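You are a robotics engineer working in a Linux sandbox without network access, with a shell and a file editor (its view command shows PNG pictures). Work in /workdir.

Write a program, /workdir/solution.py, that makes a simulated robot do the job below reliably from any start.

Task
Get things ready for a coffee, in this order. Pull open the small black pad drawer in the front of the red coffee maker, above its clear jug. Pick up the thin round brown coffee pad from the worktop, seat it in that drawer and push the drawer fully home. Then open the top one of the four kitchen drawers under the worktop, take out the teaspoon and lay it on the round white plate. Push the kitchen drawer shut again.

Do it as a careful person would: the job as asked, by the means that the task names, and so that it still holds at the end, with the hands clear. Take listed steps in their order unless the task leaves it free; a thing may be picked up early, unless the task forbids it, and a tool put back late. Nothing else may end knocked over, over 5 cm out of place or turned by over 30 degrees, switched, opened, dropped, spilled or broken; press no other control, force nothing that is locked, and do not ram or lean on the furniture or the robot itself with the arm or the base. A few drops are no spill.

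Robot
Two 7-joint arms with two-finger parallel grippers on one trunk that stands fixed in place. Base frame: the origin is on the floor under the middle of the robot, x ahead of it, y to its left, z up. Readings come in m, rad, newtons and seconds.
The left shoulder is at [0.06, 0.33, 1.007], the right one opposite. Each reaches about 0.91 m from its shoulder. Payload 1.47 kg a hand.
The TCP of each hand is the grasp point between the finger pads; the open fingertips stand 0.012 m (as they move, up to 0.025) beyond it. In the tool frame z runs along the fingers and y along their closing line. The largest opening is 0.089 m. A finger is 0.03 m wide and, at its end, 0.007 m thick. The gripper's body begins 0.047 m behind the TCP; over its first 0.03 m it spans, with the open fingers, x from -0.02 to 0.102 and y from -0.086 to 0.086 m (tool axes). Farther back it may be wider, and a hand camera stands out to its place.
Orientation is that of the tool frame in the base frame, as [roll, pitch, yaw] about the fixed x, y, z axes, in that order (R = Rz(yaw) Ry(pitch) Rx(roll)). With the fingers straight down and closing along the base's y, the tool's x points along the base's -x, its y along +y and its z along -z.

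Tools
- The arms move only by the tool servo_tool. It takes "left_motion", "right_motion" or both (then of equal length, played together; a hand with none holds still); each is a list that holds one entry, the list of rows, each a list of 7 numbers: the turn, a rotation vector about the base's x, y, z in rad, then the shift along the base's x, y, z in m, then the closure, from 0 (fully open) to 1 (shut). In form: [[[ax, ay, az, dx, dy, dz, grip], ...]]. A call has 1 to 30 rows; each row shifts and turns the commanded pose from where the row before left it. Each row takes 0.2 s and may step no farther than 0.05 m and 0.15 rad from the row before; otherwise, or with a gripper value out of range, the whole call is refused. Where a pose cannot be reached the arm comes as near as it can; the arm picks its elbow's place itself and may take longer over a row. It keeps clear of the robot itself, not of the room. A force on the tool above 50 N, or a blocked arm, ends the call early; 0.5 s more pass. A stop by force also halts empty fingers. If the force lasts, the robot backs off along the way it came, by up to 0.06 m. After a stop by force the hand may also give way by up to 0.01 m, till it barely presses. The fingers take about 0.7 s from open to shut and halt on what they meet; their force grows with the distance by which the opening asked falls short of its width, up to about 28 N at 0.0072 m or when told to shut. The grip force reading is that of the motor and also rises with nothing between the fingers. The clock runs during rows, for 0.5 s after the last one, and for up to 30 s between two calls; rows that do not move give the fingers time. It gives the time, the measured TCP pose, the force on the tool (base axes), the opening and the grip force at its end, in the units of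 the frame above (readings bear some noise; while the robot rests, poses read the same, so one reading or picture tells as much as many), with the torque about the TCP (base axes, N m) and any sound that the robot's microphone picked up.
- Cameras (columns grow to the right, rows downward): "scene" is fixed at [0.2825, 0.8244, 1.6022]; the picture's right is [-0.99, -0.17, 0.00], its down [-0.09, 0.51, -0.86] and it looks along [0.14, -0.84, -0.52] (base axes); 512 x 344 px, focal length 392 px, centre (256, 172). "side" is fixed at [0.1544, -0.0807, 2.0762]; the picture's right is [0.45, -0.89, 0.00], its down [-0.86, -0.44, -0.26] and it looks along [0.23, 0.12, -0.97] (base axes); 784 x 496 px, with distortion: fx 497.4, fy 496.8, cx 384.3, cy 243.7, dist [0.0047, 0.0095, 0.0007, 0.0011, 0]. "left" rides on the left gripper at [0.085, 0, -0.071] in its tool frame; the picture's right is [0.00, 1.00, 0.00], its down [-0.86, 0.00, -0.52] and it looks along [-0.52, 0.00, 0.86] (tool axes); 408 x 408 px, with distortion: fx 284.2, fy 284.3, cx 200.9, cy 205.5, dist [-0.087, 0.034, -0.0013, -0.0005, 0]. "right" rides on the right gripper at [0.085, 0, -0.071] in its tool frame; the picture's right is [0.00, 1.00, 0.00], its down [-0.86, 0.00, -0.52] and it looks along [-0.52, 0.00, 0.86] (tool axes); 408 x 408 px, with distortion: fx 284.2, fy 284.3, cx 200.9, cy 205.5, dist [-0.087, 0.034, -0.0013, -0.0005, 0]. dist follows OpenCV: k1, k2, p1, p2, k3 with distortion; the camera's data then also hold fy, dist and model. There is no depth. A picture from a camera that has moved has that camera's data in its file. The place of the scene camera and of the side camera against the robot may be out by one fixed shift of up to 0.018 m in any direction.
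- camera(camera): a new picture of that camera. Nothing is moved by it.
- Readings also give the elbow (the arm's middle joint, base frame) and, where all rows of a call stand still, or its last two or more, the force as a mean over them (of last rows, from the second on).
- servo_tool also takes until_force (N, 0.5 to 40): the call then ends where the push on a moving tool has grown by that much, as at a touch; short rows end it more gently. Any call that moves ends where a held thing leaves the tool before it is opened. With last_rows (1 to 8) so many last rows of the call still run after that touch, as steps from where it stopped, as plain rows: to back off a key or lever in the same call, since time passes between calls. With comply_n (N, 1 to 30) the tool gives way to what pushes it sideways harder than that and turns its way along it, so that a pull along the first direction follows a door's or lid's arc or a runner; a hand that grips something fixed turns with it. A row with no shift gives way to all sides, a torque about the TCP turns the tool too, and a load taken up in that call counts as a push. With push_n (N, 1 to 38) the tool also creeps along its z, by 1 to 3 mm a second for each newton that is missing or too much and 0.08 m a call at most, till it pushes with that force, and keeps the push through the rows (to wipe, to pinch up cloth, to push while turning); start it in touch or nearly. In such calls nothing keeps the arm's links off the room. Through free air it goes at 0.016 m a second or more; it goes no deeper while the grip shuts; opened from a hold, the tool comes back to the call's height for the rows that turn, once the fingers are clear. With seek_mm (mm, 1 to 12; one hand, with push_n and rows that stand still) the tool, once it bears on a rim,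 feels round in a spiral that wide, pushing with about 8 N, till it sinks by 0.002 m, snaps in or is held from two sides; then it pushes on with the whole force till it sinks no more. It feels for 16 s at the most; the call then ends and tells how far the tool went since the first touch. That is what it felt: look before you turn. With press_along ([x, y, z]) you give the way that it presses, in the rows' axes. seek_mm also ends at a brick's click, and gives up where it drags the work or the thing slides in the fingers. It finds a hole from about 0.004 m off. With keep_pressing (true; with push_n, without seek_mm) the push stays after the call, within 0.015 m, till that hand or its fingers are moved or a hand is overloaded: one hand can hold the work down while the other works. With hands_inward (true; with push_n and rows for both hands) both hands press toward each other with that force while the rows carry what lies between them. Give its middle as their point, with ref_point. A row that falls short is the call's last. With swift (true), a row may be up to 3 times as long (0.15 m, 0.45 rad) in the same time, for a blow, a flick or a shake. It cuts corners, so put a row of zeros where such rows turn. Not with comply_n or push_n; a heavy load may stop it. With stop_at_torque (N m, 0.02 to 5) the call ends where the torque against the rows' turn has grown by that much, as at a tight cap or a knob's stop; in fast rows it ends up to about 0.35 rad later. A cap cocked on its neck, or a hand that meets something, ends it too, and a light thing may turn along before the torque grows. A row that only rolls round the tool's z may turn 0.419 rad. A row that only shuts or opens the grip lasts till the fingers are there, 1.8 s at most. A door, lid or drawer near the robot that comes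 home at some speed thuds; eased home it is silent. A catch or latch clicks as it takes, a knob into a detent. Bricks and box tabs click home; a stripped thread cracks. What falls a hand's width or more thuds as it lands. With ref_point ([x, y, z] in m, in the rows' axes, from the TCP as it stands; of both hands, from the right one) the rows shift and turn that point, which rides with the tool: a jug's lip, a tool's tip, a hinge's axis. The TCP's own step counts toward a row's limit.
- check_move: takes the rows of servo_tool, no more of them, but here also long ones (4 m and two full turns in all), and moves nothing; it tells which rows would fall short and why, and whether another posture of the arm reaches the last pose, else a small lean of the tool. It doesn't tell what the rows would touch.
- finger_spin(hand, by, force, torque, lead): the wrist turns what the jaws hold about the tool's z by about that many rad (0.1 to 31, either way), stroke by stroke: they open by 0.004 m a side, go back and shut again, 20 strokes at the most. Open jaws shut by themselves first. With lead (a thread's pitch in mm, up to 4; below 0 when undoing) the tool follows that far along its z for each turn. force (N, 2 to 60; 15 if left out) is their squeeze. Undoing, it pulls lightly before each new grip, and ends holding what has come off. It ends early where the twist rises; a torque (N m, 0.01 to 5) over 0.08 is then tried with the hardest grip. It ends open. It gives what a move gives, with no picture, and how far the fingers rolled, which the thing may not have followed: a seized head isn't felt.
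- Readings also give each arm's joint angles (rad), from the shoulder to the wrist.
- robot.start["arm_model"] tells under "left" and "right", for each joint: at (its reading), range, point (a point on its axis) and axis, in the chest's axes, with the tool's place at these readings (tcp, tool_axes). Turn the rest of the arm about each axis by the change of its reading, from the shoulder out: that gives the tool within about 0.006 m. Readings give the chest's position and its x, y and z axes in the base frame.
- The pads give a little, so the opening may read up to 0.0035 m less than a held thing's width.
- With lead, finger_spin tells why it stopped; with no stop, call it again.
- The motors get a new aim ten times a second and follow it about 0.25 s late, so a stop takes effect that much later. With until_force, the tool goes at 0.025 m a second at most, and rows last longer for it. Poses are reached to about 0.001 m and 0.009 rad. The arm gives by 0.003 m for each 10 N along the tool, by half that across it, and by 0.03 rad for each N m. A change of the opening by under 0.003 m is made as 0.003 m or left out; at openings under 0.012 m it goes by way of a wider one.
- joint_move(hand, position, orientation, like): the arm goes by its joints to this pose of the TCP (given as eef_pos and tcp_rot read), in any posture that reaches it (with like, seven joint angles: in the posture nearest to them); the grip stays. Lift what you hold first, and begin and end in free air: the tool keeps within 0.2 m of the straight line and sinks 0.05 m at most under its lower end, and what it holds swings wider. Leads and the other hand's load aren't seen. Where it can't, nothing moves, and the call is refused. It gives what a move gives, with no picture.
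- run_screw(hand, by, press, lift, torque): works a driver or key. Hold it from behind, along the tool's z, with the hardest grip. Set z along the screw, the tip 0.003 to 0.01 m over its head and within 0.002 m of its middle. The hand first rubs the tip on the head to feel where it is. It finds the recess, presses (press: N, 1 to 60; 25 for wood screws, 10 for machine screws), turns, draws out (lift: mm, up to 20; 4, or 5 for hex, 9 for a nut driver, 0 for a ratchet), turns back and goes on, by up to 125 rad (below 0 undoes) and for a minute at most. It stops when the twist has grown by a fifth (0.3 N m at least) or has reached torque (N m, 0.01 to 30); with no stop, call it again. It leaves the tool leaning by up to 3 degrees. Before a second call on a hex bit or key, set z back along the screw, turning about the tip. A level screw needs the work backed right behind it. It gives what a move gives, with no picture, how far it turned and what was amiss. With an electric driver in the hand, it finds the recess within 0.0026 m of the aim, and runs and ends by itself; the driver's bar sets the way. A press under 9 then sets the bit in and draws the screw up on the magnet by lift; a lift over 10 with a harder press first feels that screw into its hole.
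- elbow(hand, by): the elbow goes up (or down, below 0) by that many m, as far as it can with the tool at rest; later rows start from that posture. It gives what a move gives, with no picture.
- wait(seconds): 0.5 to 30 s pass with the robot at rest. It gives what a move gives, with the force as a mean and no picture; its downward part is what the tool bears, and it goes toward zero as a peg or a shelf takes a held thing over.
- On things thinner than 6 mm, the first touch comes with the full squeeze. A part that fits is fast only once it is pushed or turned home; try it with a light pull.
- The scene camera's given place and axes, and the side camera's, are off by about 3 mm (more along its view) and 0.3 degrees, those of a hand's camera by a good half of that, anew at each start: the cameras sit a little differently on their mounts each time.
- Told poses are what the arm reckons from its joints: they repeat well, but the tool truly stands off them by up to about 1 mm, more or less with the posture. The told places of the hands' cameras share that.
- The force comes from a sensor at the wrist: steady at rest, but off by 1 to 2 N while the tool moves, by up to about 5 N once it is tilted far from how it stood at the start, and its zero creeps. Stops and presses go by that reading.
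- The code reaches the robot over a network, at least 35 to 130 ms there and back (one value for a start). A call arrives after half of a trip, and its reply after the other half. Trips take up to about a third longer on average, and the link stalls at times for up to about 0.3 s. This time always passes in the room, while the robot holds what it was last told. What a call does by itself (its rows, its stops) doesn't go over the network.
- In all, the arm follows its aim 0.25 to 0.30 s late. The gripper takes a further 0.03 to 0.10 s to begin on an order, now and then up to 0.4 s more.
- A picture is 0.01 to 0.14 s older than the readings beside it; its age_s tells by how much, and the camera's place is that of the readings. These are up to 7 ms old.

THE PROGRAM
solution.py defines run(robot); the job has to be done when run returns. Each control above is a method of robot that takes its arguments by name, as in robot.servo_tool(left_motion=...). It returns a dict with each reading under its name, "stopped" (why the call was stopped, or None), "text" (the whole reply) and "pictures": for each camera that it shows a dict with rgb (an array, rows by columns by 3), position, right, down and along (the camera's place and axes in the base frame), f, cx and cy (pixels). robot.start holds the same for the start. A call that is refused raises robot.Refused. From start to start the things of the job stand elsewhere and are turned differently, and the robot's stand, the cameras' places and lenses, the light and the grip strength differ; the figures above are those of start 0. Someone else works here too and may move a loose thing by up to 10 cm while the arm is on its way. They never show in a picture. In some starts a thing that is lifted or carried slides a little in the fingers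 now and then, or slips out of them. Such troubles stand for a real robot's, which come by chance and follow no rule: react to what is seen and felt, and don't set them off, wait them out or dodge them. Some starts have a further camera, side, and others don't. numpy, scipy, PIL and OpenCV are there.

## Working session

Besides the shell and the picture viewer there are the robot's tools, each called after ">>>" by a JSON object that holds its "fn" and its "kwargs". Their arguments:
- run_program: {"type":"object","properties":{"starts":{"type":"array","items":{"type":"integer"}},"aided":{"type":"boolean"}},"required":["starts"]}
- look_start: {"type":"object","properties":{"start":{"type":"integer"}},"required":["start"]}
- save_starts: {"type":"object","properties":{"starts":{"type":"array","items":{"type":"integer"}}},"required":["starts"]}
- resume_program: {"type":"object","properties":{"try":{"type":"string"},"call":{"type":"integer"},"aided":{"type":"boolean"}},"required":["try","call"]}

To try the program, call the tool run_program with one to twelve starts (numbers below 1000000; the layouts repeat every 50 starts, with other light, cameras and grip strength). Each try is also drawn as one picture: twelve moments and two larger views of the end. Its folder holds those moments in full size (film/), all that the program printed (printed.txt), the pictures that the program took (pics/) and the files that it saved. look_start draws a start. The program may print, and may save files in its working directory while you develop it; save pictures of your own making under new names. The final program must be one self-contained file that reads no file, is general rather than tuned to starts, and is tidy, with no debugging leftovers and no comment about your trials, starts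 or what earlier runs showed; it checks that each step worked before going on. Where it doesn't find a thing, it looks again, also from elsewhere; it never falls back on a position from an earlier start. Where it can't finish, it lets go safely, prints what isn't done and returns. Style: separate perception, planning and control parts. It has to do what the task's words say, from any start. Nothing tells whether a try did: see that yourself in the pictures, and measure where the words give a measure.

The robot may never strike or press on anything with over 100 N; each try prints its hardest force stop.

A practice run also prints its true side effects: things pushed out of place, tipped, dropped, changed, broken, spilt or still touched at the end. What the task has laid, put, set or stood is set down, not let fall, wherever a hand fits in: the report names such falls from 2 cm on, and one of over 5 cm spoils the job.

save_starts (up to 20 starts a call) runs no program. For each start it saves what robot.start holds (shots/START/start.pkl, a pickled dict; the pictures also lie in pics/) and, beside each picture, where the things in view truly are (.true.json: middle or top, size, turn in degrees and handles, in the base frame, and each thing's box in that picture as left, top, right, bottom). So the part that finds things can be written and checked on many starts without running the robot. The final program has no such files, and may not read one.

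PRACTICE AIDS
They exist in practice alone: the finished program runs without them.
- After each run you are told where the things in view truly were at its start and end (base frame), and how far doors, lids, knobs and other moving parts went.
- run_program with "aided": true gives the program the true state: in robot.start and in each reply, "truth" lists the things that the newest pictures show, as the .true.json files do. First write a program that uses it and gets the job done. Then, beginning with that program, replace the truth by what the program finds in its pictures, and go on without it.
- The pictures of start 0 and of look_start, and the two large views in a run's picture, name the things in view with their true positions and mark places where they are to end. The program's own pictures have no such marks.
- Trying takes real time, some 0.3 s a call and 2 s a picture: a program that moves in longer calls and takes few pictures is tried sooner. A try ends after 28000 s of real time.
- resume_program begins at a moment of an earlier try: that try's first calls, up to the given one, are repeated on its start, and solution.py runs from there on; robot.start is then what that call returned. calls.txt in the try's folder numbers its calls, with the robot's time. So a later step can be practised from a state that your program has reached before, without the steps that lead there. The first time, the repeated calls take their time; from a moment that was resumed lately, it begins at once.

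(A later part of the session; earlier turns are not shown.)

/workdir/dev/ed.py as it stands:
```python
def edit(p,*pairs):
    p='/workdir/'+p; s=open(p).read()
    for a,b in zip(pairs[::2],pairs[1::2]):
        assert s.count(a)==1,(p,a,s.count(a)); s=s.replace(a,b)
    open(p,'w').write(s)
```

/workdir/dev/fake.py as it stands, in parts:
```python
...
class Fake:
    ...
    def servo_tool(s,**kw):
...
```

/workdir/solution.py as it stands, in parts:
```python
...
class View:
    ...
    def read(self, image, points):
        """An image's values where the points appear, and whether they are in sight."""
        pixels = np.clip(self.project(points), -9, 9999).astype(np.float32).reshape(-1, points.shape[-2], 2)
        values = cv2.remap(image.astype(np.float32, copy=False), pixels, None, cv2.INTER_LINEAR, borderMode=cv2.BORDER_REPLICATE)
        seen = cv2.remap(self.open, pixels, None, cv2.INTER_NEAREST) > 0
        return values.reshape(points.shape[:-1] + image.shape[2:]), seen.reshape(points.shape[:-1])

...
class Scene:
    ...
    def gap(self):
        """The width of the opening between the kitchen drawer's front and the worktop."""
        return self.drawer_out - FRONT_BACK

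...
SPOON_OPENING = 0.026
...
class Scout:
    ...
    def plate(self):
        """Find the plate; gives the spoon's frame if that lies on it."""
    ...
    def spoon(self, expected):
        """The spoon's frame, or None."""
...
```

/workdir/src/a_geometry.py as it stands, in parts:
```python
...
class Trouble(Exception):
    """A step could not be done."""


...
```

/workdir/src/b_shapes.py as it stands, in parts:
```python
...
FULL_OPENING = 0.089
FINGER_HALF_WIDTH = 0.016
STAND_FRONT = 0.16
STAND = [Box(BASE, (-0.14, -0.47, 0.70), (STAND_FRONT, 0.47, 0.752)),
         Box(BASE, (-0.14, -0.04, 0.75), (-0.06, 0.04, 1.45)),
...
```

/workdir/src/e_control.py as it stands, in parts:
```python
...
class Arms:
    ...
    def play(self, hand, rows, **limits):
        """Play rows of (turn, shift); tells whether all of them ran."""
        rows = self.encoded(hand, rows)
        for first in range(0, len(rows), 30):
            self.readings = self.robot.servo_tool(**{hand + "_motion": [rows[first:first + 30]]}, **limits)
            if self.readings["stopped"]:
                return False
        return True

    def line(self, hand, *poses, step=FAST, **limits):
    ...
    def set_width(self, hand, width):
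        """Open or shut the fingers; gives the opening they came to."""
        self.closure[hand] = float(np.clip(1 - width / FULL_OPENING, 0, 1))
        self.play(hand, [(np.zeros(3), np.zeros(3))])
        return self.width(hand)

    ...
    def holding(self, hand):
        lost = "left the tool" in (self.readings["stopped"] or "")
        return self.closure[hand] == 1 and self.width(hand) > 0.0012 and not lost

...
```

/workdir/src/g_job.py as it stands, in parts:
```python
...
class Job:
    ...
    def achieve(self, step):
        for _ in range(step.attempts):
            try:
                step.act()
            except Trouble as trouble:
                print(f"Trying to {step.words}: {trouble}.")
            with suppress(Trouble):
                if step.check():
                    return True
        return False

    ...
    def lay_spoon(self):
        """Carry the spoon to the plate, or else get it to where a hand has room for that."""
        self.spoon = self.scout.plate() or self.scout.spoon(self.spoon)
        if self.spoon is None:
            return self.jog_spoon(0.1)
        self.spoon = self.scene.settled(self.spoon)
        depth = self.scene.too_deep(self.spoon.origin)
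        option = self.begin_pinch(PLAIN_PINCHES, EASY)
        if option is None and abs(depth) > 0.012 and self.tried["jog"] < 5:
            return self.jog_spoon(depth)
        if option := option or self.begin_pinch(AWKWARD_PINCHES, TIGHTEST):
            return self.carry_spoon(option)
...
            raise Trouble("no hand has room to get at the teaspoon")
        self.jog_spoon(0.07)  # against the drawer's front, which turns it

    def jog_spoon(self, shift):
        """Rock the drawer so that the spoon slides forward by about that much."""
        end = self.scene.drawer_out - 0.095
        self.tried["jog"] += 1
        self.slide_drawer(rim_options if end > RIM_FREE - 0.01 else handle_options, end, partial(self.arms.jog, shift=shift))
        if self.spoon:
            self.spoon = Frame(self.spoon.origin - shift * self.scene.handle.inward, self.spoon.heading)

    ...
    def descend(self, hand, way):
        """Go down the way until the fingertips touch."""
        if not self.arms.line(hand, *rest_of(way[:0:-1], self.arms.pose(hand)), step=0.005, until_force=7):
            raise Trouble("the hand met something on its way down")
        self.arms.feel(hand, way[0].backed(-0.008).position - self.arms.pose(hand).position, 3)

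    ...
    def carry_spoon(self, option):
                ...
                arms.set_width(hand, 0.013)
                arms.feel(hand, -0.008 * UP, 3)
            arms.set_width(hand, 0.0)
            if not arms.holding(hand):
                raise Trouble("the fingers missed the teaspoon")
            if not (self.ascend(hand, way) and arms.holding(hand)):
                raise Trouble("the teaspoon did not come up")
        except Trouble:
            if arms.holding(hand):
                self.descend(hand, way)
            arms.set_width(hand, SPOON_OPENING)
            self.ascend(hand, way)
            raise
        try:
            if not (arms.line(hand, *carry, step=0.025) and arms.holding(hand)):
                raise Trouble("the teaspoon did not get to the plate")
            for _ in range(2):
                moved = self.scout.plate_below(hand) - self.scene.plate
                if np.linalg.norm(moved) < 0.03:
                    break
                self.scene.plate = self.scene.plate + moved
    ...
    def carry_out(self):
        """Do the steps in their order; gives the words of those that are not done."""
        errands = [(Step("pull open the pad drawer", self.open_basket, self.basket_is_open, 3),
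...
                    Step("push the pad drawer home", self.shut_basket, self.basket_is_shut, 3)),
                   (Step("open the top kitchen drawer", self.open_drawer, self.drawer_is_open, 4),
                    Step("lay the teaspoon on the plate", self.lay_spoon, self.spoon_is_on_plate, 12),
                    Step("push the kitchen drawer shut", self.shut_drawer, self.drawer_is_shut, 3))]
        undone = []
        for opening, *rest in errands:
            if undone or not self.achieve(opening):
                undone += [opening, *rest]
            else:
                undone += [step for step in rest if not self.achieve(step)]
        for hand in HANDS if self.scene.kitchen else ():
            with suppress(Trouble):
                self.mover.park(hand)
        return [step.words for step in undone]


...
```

```bash
cd /workdir/dev && python3 - <<'E'
from ed import edit
edit('src/a_geometry.py',
'''    """A step could not be done."""
''','''    """An attempt at a step has failed."""


class Hopeless(Trouble):
    """A step cannot be done, however often it is tried."""
''')
edit('src/b_shapes.py','''FINGER_HALF_WIDTH = 0.016
''','''FINGER_HALF_WIDTH = 0.016
HAND_THICKNESS = 0.093  # at its thinnest, without the camera
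''')
edit('src/e_control.py',
'''            self.readings = self.robot.servo_tool(**{hand + "_motion": [rows[first:first + 30]]}, **limits)
''','''            try:
                self.readings = self.robot.servo_tool(**{hand + "_motion": [rows[first:first + 30]]}, **limits)
            except self.robot.Refused as refusal:
                raise Trouble(f"the {hand} arm refused a move: {refusal}") from refusal
''')
edit('src/g_job.py',
'''                print(f"Trying to {step.words}: {trouble}.")
''','''                print(f"Trying to {step.words}: {trouble}.")
                if isinstance(trouble, Hopeless):
                    break
''',
'''        self.spoon = self.scout.plate() or self.scout.spoon(self.spoon)
''','''        if self.scene.gap() < HAND_THICKNESS:
            raise Hopeless("the drawer meets the robot's stand before a hand fits in")
        self.spoon = self.scout.plate() or self.scout.spoon(self.spoon)
''',
'''        end = self.scene.drawer_out - 0.095
''','''        if self.tried["jog"] >= 9:
            raise Hopeless("the teaspoon does not come into reach")
        end = self.scene.drawer_out - 0.095
''',
'''            if arms.holding(hand):
                self.descend(hand, way)
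            arms.set_width(hand, SPOON_OPENING)
''','''            if arms.holding(hand):
                with suppress(Trouble):
                    self.descend(hand, way)
            arms.set_width(hand, SPOON_OPENING)
''',
'self.spoon_is_on_plate, 12)','self.spoon_is_on_plate, 15)')
E
cat > build.sh <<'E'
#!/bin/bash
cd /workdir; python3 - "$@" <<'P'
import sys
parts=['src/'+n+'.py' for n in 'a_geometry b_shapes c_perception d_planning d_scene d_spoon e_control f_scout g_job'.split()]+sys.argv[1:]
open('solution.py','w').write('\n\n\n'.join(open(p).read().strip('\n') for p in parts)+'\n')
P
python3 -m py_compile solution.py
E
./build.sh; cd ..; python3 -m pyflakes solution.py 2>&1 | head; python3 - <<'E'
import ast,re
s=open('/workdir/solution.py').read(); t=ast.parse(s)
names=set()
for n in ast.walk(t):
    if isinstance(n,(ast.FunctionDef,ast.ClassDef)): names.add(n.name)
    if isinstance(n,ast.Name) and isinstance(n.ctx,ast.Store) and n.id.isupper(): names.add(n.id)
    if isinstance(n,ast.alias): names.add(n.asname or n.name)
print([n for n in names if len(re.findall(r'\b'+n+r'\b',s))<2])
L=s.split('\n'); print(len(L),sum(len(l)>120 for l in L),sum(len(l)>130 for l in L),max(map(len,L)))
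E
cat src/g_job.py
```

```text
python3.13: No module named pyflakes
['UNIT_SETBACK', 'run', 'bearing_from', 'wrapped']
1918 47 14 151


# ======================================================================================
# The job
# ======================================================================================

Step = namedtuple("Step", "words act check attempts")


class Job:
    """The steps. Each begins by looking, ends with the hand open and clear, and has a check of its own."""
    HOME = 0.008  # as near to shut as the cameras can tell
    OUT = BASKET_TRAVEL - 0.012

    def __init__(self, robot):
        self.scene = Scene()
        self.mover = Mover(robot, self.scene)
        self.arms = self.mover.arms
        self.scout = Scout(self.mover, robot.start["pictures"])
        self.spoon = self.pad_in_basket = None
        self.laid = False
        self.tried = Counter()
        self.misses = []  # places at which the fingers failed to get the pad

    def achieve(self, step):
        for _ in range(step.attempts):
            try:
                step.act()
            except Trouble as trouble:
                print(f"Trying to {step.words}: {trouble}.")
                if isinstance(trouble, Hopeless):
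                    break
            with suppress(Trouble):
                if step.check():
                    return True
        return False

    def begin(self, options, obstacles=None):
        option = self.mover.begin(options, obstacles)
        if option is None:
            raise Trouble("no hand has room and reach for it")
        return option

    def slide(self, options, motion):
        """Grip a part of a drawer and move it by motion(hand, way); gives how far it has moved."""
        arms, option = self.arms, self.begin(options, self.scene.fixtures())
        hand, (_, first, last, clear), thickness = option.hand, option.poses, option.notes["thickness"]
        try:
            if not arms.line(hand, first, step=arms.SLOW, until_force=8):
                raise Trouble("the fingers met something on their way to the drawer")
            if abs(arms.clamp(hand) - thickness) > 0.005:
                raise Trouble("the fingers missed the drawer")
            motion(hand, last.position - first.position)
            if abs(arms.width(hand) - thickness) > 0.005:
                raise Trouble("the drawer slipped from the fingers")
            return arms.pose(hand).position - first.position
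        finally:
            arms.set_width(hand, option.width)
            arms.go(hand, arms.pose(hand).shifted(clear.position - last.position))

    def set_down(self, hand, opening):
        """Lower what the hand holds till it is borne, and open the fingers; tells whether it was held till then."""
        height = self.scene.kitchen.to_local(self.arms.pose(hand).position)[2] - finger_reach(self.arms.width(hand))
        if self.arms.holding(hand) and not self.arms.feel(hand, -max(height - PLATE_RIM, 0) * UP, 2.5, step=0.004):
            self.arms.feel(hand, -0.2 * UP, 2.5)
        held = self.arms.holding(hand)
        self.arms.set_width(hand, opening)
        return held

    # The coffee maker

    def open_basket(self):
        if self.scene.kitchen is None:
            self.scout.worktop()
        self.scout.maker()
        self.slide(tab_options(self.scene, BASKET_TRAVEL - 0.002), self.arms.slide)

    def basket_is_open(self):
        if self.scene.maker:
            self.scout.basket()
        return self.scene.basket_out >= self.OUT

    def seat_pad(self):
        """Carry the pad into the basket, or else slide it: to where the fingers have room, or into its seat."""
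        scene = self.scene
        if scene.basket_out < self.OUT:
            return self.open_basket()
        if self.pad_in_basket is not None:
            self.tried["nudge"] += 1
            return self.slide_pad(self.pad_in_basket, scene.basket().to_base(BASKET_FLOOR * UP))
        pad, rims = self.scout.pad()
        missed = any(np.linalg.norm(pad - place) < 0.01 for place in self.misses)
        if option := not missed and self.mover.begin(pad_options(scene, pad, rims)):
            return self.carry_pad(option, pad)
        goal = roomy_place(scene, pad, rims)
        if scene.under_basket(pad):
            self.shut_basket()
        self.slide_pad(pad, goal)

    def slide_pad(self, pad, goal):
        hand = self.begin(dragging_options(self.scene, pad, goal)).hand
        try:
            self.arms.drag(hand, goal - pad)
        finally:
            self.arms.go(hand, self.arms.pose(hand).shifted(0.04 * UP), step=0.01)

    def grip_pad(self, hand, hold):
        """Feel for the worktop beside the pad, and shut the fingers a little above it; tells whether they hold the pad."""
        arms = self.arms
        arms.go(hand, hold.shifted(0.035 * UP))
        arms.feel(hand, -0.05 * UP, 4, step=0.004)
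        if arms.pose(hand).position[2] > hold.position[2] + 0.007:
            return False
        arms.go(hand, arms.pose(hand).shifted(0.0048 * UP), step=0.003)
        return abs(arms.set_width(hand, 0.0) - 2 * PAD_RADIUS) < 0.008

    def carry_pad(self, option, pad):
        arms, hand, (_, hold, lifted, *carry, seat) = self.arms, option.hand, option.poses
        seen = self.scout.pad_ahead(hand, pad)
        if seen is None or np.linalg.norm(seen - pad) > 0.015:
            raise Trouble("the pad is no longer where it was")
        hold = hold.shifted((seen - pad) / 2)
        try:
            if not self.grip_pad(hand, hold):
                self.misses.append(pad)
                raise Trouble("the fingers missed the pad")
            if not (arms.line(hand, lifted, step=0.015) and arms.line(hand, *carry, step=0.025) and arms.holding(hand)):
                self.scout.last_seen["coffee pad"] = arms.pose(hand).position
                raise Trouble("the pad did not get to the drawer")
            arms.go(hand, carry[-1])
            arms.feel(hand, seat.position - arms.pose(hand).position, 3, step=0.004)
            arms.set_width(hand, 2 * PAD_RADIUS + 0.007)
            arms.set_width(hand, 2 * PAD_RADIUS - 0.002)
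        except Trouble:
            self.set_down(hand, PAD_OPENING)
            raise
        finally:
            arms.go(hand, arms.pose(hand).shifted(0.04 * UP), step=0.01)

    def pad_is_seated(self):
        """Whether the pad lies in the basket's middle or, once nudged, at least on its floor."""
        pad = self.pad_in_basket = self.scout.basket()
        play = 0.015 if self.tried["nudge"] else 0.008
        return pad is not None and np.abs(self.scene.basket().to_local(pad)[:2]).max() < play

    def shut_basket(self):
        self.slide(tab_options(self.scene, 0.0), partial(self.arms.slide_home, forces=(4, 8, 16)))
        self.scene.basket_out = 0.0

    def basket_is_shut(self):
        self.scout.maker()
        return self.scene.basket_out < self.HOME

    # The kitchen drawer

    def slide_drawer(self, options, end, motion):
        scene = self.scene
        try:
            scene.drawer_out -= self.slide(options(scene, end), motion) @ scene.handle.inward
        except Trouble:
            self.scout.drawer()
            raise

    def open_drawer(self):
        """Pull the handle till a hand gets at the drawer's front from above, and then that.

        Where the robot's stand leaves little room, the drawer comes out right up to it."""
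        scene, arms = self.scene, self.arms
        if scene.handle is None:
            self.scout.handle()
        end = min(scene.drawer_room(), WIDE_OPEN)
        if end < HANDLE_FREE:
            return self.slide_drawer(handle_options, end + 0.012, arms.slide_to_touch)
        if scene.drawer_out < RIM_FREE - 0.01:
            self.slide_drawer(handle_options, RIM_FREE, arms.slide)
        self.slide_drawer(rim_options, end, arms.slide)

    def drawer_is_open(self):
        return self.scene.handle is not None and self.scene.drawer_out > min(self.scene.drawer_room(), WIDE_OPEN) - 0.015

    def shut_drawer(self):
        if self.scene.drawer_out > HANDLE_FREE + 0.015:
            self.slide_drawer(rim_options, RIM_FREE, self.arms.slide)
        self.slide_drawer(handle_options, 0.0, partial(self.arms.slide_home, forces=(28, 40)))

    def drawer_is_shut(self):
        self.scout.drawer()
        return self.scene.drawer_out < self.HOME

    # The teaspoon

    def lay_spoon(self):
        """Carry the spoon to the plate, or else get it to where a hand has room for that."""
        if self.scene.gap() < HAND_THICKNESS:
            raise Hopeless("the drawer meets the robot's stand before a hand fits in")
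        self.spoon = self.scout.plate() or self.scout.spoon(self.spoon)
        if self.spoon is None:
            return self.jog_spoon(0.1)
        self.spoon = self.scene.settled(self.spoon)
        depth = self.scene.too_deep(self.spoon.origin)
        option = self.begin_pinch(PLAIN_PINCHES, EASY)
        if option is None and abs(depth) > 0.012 and self.tried["jog"] < 5:
            return self.jog_spoon(depth)
        if option := option or self.begin_pinch(AWKWARD_PINCHES, TIGHTEST):
            return self.carry_spoon(option)
        if not self.scene.in_drawer(self.spoon.origin):
            raise Trouble("no hand has room to get at the teaspoon")
        self.jog_spoon(0.07)  # against the drawer's front, which turns it

    def jog_spoon(self, shift):
        """Rock the drawer so that the spoon slides forward by about that much."""
        if self.tried["jog"] >= 9:
            raise Hopeless("the teaspoon does not come into reach")
        end = self.scene.drawer_out - 0.095
        self.tried["jog"] += 1
        self.slide_drawer(rim_options if end > RIM_FREE - 0.01 else handle_options, end, partial(self.arms.jog, shift=shift))
        if self.spoon:
            self.spoon = Frame(self.spoon.origin - shift * self.scene.handle.inward, self.spoon.heading)

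    def begin_pinch(self, pinches, least):
        """Go to the start of the best pinch that has that clearance and has not failed; gives its option, or None."""
        sketches = pinch_sketches(self.scene, self.spoon, [pinch for pinch in pinches if not self.tried[pinch]], least)
        plans = [carrying_options(self.scene, self.spoon, pinch)
                 for pinch in self.mover.planner.holds(sketches, self.arms.joints(), 20)]
        for options in sorted(filter(None, plans), key=lambda options: options[0].penalty):
            if option := self.mover.begin(options):
                self.tried[option.notes["hold"]] += 1
                return option
        return None

    def descend(self, hand, way):
        """Go down the way until the fingertips touch."""
        if not self.arms.line(hand, *rest_of(way[:0:-1], self.arms.pose(hand)), step=0.005, until_force=7):
            raise Trouble("the hand met something on its way down")
        self.arms.feel(hand, way[0].backed(-0.008).position - self.arms.pose(hand).position, 3)

    def ascend(self, hand, way):
        return self.arms.line(hand, *rest_of(way[1:], self.arms.pose(hand)), step=0.005, until_force=8)

    def carry_spoon(self, option):
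        arms, hand, way, carry = self.arms, option.hand, option.notes["way"], option.notes["carry"]
        try:
            self.descend(hand, way)
            if option.notes["hold"].side:
                arms.set_width(hand, 0.013)
                arms.feel(hand, -0.008 * UP, 3)
            arms.set_width(hand, 0.0)
            if not arms.holding(hand):
                raise Trouble("the fingers missed the teaspoon")
            if not (self.ascend(hand, way) and arms.holding(hand)):
                raise Trouble("the teaspoon did not come up")
        except Trouble:
            if arms.holding(hand):
                with suppress(Trouble):
                    self.descend(hand, way)
            arms.set_width(hand, SPOON_OPENING)
            self.ascend(hand, way)
            raise
        try:
            if not (arms.line(hand, *carry, step=0.025) and arms.holding(hand)):
                raise Trouble("the teaspoon did not get to the plate")
            for _ in range(2):
                moved = self.scout.plate_below(hand) - self.scene.plate
                if np.linalg.norm(moved) < 0.03:
                    break
                self.scene.plate = self.scene.plate + moved
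                arms.go(hand, arms.pose(hand).shifted(moved), step=0.025)
        finally:
            self.spoon = Frame(self.scene.ground_under(arms.pose(hand).position), option.notes["heading"])
            above = arms.pose(hand)
            self.laid = self.set_down(hand, SPOON_OPENING)
            arms.go(hand, above)

    def spoon_is_on_plate(self):
        spoon = self.laid and self.scout.plate()
        return bool(spoon) and np.linalg.norm(spoon.origin - self.scene.plate) < 0.045

    def carry_out(self):
        """Do the steps in their order; gives the words of those that are not done."""
        errands = [(Step("pull open the pad drawer", self.open_basket, self.basket_is_open, 3),
                    Step("seat the coffee pad in its drawer", self.seat_pad, self.pad_is_seated, 9),
                    Step("push the pad drawer home", self.shut_basket, self.basket_is_shut, 3)),
                   (Step("open the top kitchen drawer", self.open_drawer, self.drawer_is_open, 4),
                    Step("lay the teaspoon on the plate", self.lay_spoon, self.spoon_is_on_plate, 15),
                    Step("push the kitchen drawer shut", self.shut_drawer, self.drawer_is_shut, 3))]
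        undone = []
        for opening, *rest in errands:
            if undone or not self.achieve(opening):
                undone += [opening, *rest]
            else:
                undone += [step for step in rest if not self.achieve(step)]
        for hand in HANDS if self.scene.kitchen else ():
            with suppress(Trouble):
                self.mover.park(hand)
        return [step.words for step in undone]


def run(robot):
    undone = Job(robot).carry_out()
    print("Not done: " + "; ".join(undone) + "." if undone else "The pad is in the coffee maker and the teaspoon is on the plate.")
```

```bash
cd /workdir; ls; wc -l src/* solution.py; cat dev/build.sh; cat src/a_geometry.py src/b_shapes.py
```

```text
__pycache__
dev
old
pics
runs
shots
solution.py
src
start0
view
   142 src/a_geometry.py
   115 src/b_shapes.py
   422 src/c_perception.py
   177 src/d_planning.py
   249 src/d_scene.py
   117 src/d_spoon.py
   215 src/e_control.py
   182 src/f_scout.py
   300 src/g_job.py
  1917 solution.py
  3836 total
#!/bin/bash
cd /workdir; python3 - "$@" <<'P'
import sys
parts=['src/'+n+'.py' for n in 'a_geometry b_shapes c_perception d_planning d_scene d_spoon e_control f_scout g_job'.split()]+sys.argv[1:]
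open('solution.py','w').write('\n\n\n'.join(open(p).read().strip('\n') for p in parts)+'\n')
P
python3 -m py_compile solution.py
"""Get things ready for a coffee: a pad into the coffee maker, a teaspoon onto the plate.

Parts: geometry, the shapes of the things, perception, planning, control, the job.
All lengths are in metres, angles in radians, places in the robot's base frame unless
a Frame is named.
"""
from collections import Counter, namedtuple
from contextlib import suppress
from copy import copy
from dataclasses import dataclass, field, replace
from functools import partial
from itertools import product

import cv2
import numpy as np
from scipy import ndimage, optimize
from scipy.spatial.transform import Rotation

# ======================================================================================
# Geometry
# ======================================================================================

HANDS = ("left", "right")
UP = np.array([0.0, 0.0, 1.0])
rad = np.radians


class Trouble(Exception):
    """An attempt at a step has failed."""


class Hopeless(Trouble):
    """A step cannot be done, however often it is tried."""


def turn(axis, angle):
    return Rotation.from_euler(axis, angle).as_matrix()


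def tool_axes(heading, lean=0.0, roll=0.0):
    """Fingers down, tipped forward by lean towards heading, then rolled about themselves.

    With no roll they close across the heading and the camera trails behind them."""
    return turn("z", heading) @ turn("y", -lean) @ np.diag([-1.0, 1.0, -1.0]) @ turn("z", roll)


def bearing(vector):
    return float(np.arctan2(vector[1], vector[0]))


def towards(heading):
    return np.array([np.cos(heading), np.sin(heading), 0.0])


def other_than(hand):
    return HANDS[1 - HANDS.index(hand)]


def wrapped(angle):
    return (angle + np.pi) % (2 * np.pi) - np.pi


class Pose(namedtuple("Pose", "position axes")):
    """Place and orientation of a tool."""

    def shifted(self, offset):
        return Pose(self.position + offset, self.axes)

    def backed(self, distance):
        return self.shifted(-distance * self.axes[:, 2])

    def turned(self, angle):
        """Turned about the upright line through the TCP."""
        return Pose(self.position, turn("z", angle) @ self.axes)

    def carry(self, points):
        """Where points that are given in the tool frame lie."""
        return self.position[..., None, :] + points @ self.axes.swapaxes(-1, -2)

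    def gap_to(self, other):
        """The shift and the rotation vector that lead to the other pose."""
        return other.position - self.position, Rotation.from_matrix(other.axes @ self.axes.T).as_rotvec()


@dataclass(frozen=True)
class Frame:
    """An upright frame. For furniture and appliances x points into them, y to the left."""
    origin: np.ndarray
    heading: float

    @property
    def axes(self):
        cos, sin = np.cos(self.heading), np.sin(self.heading)
        return np.array([[cos, -sin, 0.0], [sin, cos, 0.0], [0.0, 0.0, 1.0]])

    @property
    def inward(self):
        return self.axes[:, 0]

    def to_base(self, local):
        return self.origin + np.asarray(local, float) @ self.axes.T

    def to_local(self, points):
        return (np.asarray(points, float) - self.origin) @ self.axes

    def moved(self, local):
        return Frame(self.to_base(local), self.heading)


BASE = Frame(np.zeros(3), 0.0)


@dataclass(frozen=True)
class Box:
    """An obstacle. So many of the hand's balls, from the fingertips on, are free to meet it."""
    frame: Frame
    low: tuple
    high: tuple
    exempt: int = 0

    def distance(self, points):
        local = self.frame.to_local(points)
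        beyond = np.maximum(np.subtract(self.low, local), local - self.high)
        return np.linalg.norm(np.maximum(beyond, 0), axis=-1) + np.minimum(beyond.max(axis=-1), 0)

    def hides(self, eye, points, margin):
        """Whether the box, grown by the margin, lies between the eye and each point."""
        start = self.frame.to_local(eye)
        ways = self.frame.to_local(points) - start + 1e-9
        low, high = (np.subtract(self.low, margin) - start) / ways, (np.add(self.high, margin) - start) / ways
        enter, leave = np.minimum(low, high).max(-1), np.maximum(low, high).min(-1)
        return (enter < leave) & (enter < 1) & (leave > 0)


def distances(points, boxes):
    """How far each ball's middle (second last axis) is from the nearest box that counts for it."""
    free = np.full(points.shape[:-1], np.inf)
    for box in boxes:
        free[..., box.exempt:] = np.minimum(free[..., box.exempt:], box.distance(points[..., box.exempt:, :]))
    return free


# ======================================================================================
# Shapes: the build of the robot and of the things it handles (never their places)
# ======================================================================================

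FULL_OPENING = 0.089
FINGER_HALF_WIDTH = 0.016
HAND_THICKNESS = 0.093  # at its thinnest, without the camera
STAND_FRONT = 0.16
STAND = [Box(BASE, (-0.14, -0.47, 0.70), (STAND_FRONT, 0.47, 0.752)),
         Box(BASE, (-0.14, -0.04, 0.75), (-0.06, 0.04, 1.45)),
         Box(BASE, (-0.17, -0.13, 1.45), (0.03, 0.13, 1.65))]

# Kitchen units, from the upper front edge of the worktop.
WORKTOP_THICKNESS = 0.04
UNIT_SETBACK = 0.038
LOW_THINGS = 0.035
APPLIANCE_SETBACK, APPLIANCE_HEIGHT = 0.19, 0.26
CUPBOARD_SETBACK, CUPBOARD_HEIGHT = 0.25, 0.53

# Kitchen drawer, from the middle of its handle's bar.
BAR_RADIUS, BAR_HALF_SPAN = 0.006, 0.08
FRONT_FACE, FRONT_BACK, FRONT_TOP, FRONT_HALF_WIDTH = 0.041, 0.059, 0.072, 0.297
TRAY_FRONT, TRAY_BACK, TRAY_FLOOR, TRAY_RIM, TRAY_HALF_WIDTH = 0.071, 0.49, -0.037, 0.041, 0.25
DRAWER_TRAVEL, DRAWER_PITCH, BAR_DEPTH = 0.46, 0.1435, 0.114
DRAWER_BAR = (-BAR_RADIUS, -BAR_HALF_SPAN, -BAR_RADIUS), (FRONT_FACE, BAR_HALF_SPAN, BAR_RADIUS)
DRAWER_WALLS = [((FRONT_FACE, -FRONT_HALF_WIDTH, -FRONT_TOP), (FRONT_BACK, FRONT_HALF_WIDTH, FRONT_TOP)),
                ((FRONT_BACK, -FRONT_HALF_WIDTH, -FRONT_TOP), (TRAY_FRONT, FRONT_HALF_WIDTH, TRAY_RIM)),
                ((FRONT_BACK, -FRONT_HALF_WIDTH, -FRONT_TOP), (TRAY_BACK, -TRAY_HALF_WIDTH, TRAY_RIM)),
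                ((FRONT_BACK, TRAY_HALF_WIDTH, -FRONT_TOP), (TRAY_BACK, FRONT_HALF_WIDTH, TRAY_RIM))]
DRAWER_BOTTOM = (FRONT_BACK, -FRONT_HALF_WIDTH, -FRONT_TOP), (TRAY_BACK, FRONT_HALF_WIDTH, TRAY_FLOOR)
HANDLE_LINE = np.array([(0.034, 0.0745, 0), (0.027, 0.0745, 0), (0.02, 0.0745, 0), (0.0137, 0.073, 0), (0.0068, 0.067, 0)]
                       + [(0.09 * y - 0.0015, y, 0) for y in (0.056, 0.046, 0.033, 0.02, 0.007)])
HANDLE_LINE = np.vstack([HANDLE_LINE, HANDLE_LINE[::-1] * (1, -1, 1)])

# Coffee maker, from the worktop under the middle of its shut pad drawer (the basket).
MAKER_BASE = (-0.0745, -0.2, 0.0), (0.135, 0.0837, 0.03)
MAKER_LID = (-0.062, -0.0743, 0.216), (0.136, 0.0743, 0.2485)
MAKER_COLUMN = (0.077, -0.0743, 0.03), (0.135, 0.0743, 0.2485)
MAKER_HEAD = (-0.057, -0.075, 0.161), (0.135, 0.075, 0.25)
MAKER_JUG = (-0.095, -0.05, 0.03), (0.06, 0.05, 0.137)
MAKER_TANK = (0.0, -0.19, 0.03), (0.135, 0.075, 0.2)
TAB_ROOT, TAB_END, TAB_WIDTH, TAB_HEIGHT = -0.055, -0.090, 0.04, 0.185
BASKET_FLOOR, BASKET_RIM, BASKET_TRAVEL = 0.173, 0.2, 0.115
BASKET_BOWL = (-0.049, -0.049, BASKET_FLOOR - 0.005), (0.049, 0.049, BASKET_RIM)
BASKET_TAB = (TAB_END, -TAB_WIDTH / 2, TAB_HEIGHT - 0.006), (0.0, TAB_WIDTH / 2, TAB_HEIGHT + 0.006)

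PAD_RADIUS, PAD_THICKNESS = 0.033, 0.011
PLATE_RADIUS, PLATE_RIM, PLATE_FLOOR = 0.1, 0.022, 0.005

# The teaspoon, from under its middle towards the bowl: rows of (x, half width, height of the edge).
SPOON = np.array([(-0.0705, 0.0, 0.0025), (-0.068, 0.0038, 0.0028), (-0.06, 0.0042, 0.003), (-0.04, 0.0037, 0.0056),
                  (-0.02, 0.0027, 0.0093), (0.0, 0.0018, 0.0127), (0.022, 0.002, 0.0125), (0.027, 0.0083, 0.0097),
                  (0.034, 0.0125, 0.009), (0.044, 0.0145, 0.0085), (0.055, 0.0127, 0.008), (0.064, 0.0083, 0.009),
                  (0.0695, 0.0, 0.0095)])
SPOON_OUTLINE = np.array([(-0.066, 0, 0.01), (-0.02, 0, 0.01), (0.047, 0.012, 0.01), (0.047, -0.012, 0.01), (0.066, 0, 0.01)])


def block(low, high, bevel):
    """Corners of a box with bevelled edges."""
    return np.array([np.where(signs, high, low) + np.where(signs, -bevel, bevel) * inset
                     for signs in product((0, 1), repeat=3) for inset in 1 - np.eye(3)])


def drum(*rings, square=0.0):
    """Points round a body with these (radius, height) rings, drawn apart to a rounded square."""
    circle = np.array([towards(angle) for angle in rad(np.arange(3.75, 360, 7.5))])
    return np.vstack([radius * circle + square * np.sign(circle) + height * UP for radius, height in rings])


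PAD_BODY = drum((PAD_RADIUS, 0.002), (PAD_RADIUS, 0.007), (0.8 * PAD_RADIUS, PAD_THICKNESS))
PLATE_BODY = drum((PLATE_RADIUS, PLATE_RIM - 0.003), (PLATE_RADIUS, PLATE_RIM))
BASKET_BODIES = [drum((0.0315, BASKET_RIM - 0.001), (0.0275, BASKET_FLOOR - 0.004), square=0.018),
                 block((-0.085, -TAB_WIDTH / 2, 0.18), (TAB_ROOT, TAB_WIDTH / 2, 0.188), 0.001)]
MAKER_BODIES = [block(*MAKER_BASE, 0.008), block(*MAKER_LID, 0.004), block(*MAKER_COLUMN, 0.008)]


def finger_reach(width):
    """How far the fingertips stand beyond the TCP at this opening."""
    return np.sqrt(0.055 ** 2 - (width / 2 - 0.0087) ** 2) - 0.0305


def hand_in_view(width):
    """Corners, in the tool frame, of the convex parts of a hand that its own camera sees."""
    tip, half = finger_reach(width), width / 2
    fingers = [list(product((-0.017, 0.017), (half - 0.001, half + 0.008), (tip + 0.001, tip - 0.045))),
               list(product((-0.016, 0.016), (half + 0.003, half + 0.014), (tip - 0.017, tip - 0.05))),
               [*product((-0.012, 0.012), (half + 0.002, half + 0.02), (tip - 0.038, tip - 0.05)),
                *product((-0.012, 0.012), (0.004, 0.05 + 0.4 * width), (-0.046 - 0.2 * width, -0.062))]]
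    body = list(product((-0.02, 0.031), (-0.06, 0.06), (-0.048, -0.06)))
    return [np.multiply(part, (1, side, 1)) for part in fingers for side in (1, -1)] + [np.array(body)]


FINGERTIP_BALLS, FINGER_BALLS = 4, 10


def hand_balls(width):
    """Balls (x, y, z, radius) in the tool frame that outline a hand, from the fingertips up."""
    tip, half = finger_reach(width), width / 2
    knuckle = np.array([0.0, 0.045 + 0.4 * width, -0.042 - 0.27 * width, 0.009])
    half_hand = [(0.012, half + 0.003, tip - 0.004, 0.005), (-0.012, half + 0.003, tip - 0.004, 0.005),
                 (0.009, half + 0.007, tip - 0.018, 0.008), (-0.009, half + 0.007, tip - 0.018, 0.008),
                 (0.0, half + 0.005, tip - 0.042, 0.015), knuckle,
                 (knuckle + (0.0, half + 0.009, tip - 0.045, 0.013)) / 2]
    for back in np.linspace(0.0, 0.078, 6):
        radius = 0.012 + 0.2 * back
        half_hand += [(x, 0.052 - 0.07 * back - radius, -0.06 - back, radius)
                      for x in (radius - 0.021 - 0.18 * back, 0.030 + 0.09 * back - radius)]
    half_hand += [(-0.05, 0.012, z, 0.006) for z in (-0.087, -0.103, -0.118)]
    half_hand += [(0.077, 0.013, -0.081, 0.002), (0.096, 0.013, -0.0695, 0.002), (0.108, 0.013, -0.092, 0.002)]
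    camera = [(0.094, 0.0, -0.086, 0.016), (0.07, 0.0, -0.105, 0.009), (0.054, 0.0, -0.116, 0.009), (0.038, 0.0, -0.126, 0.008)]
    wrist = [(0.0, 0.0, -0.165, 0.040), (0.0, 0.045, -0.17, 0.015), (0.0, 0.0, -0.19, 0.042),
             (0.0, 0.0, -0.22, 0.048), (0.0, 0.0, -0.255, 0.055)]
    return np.array([np.multiply(ball, (1, side, 1, 1)) for ball in half_hand for side in (1, -1)] + camera + wrist)
```

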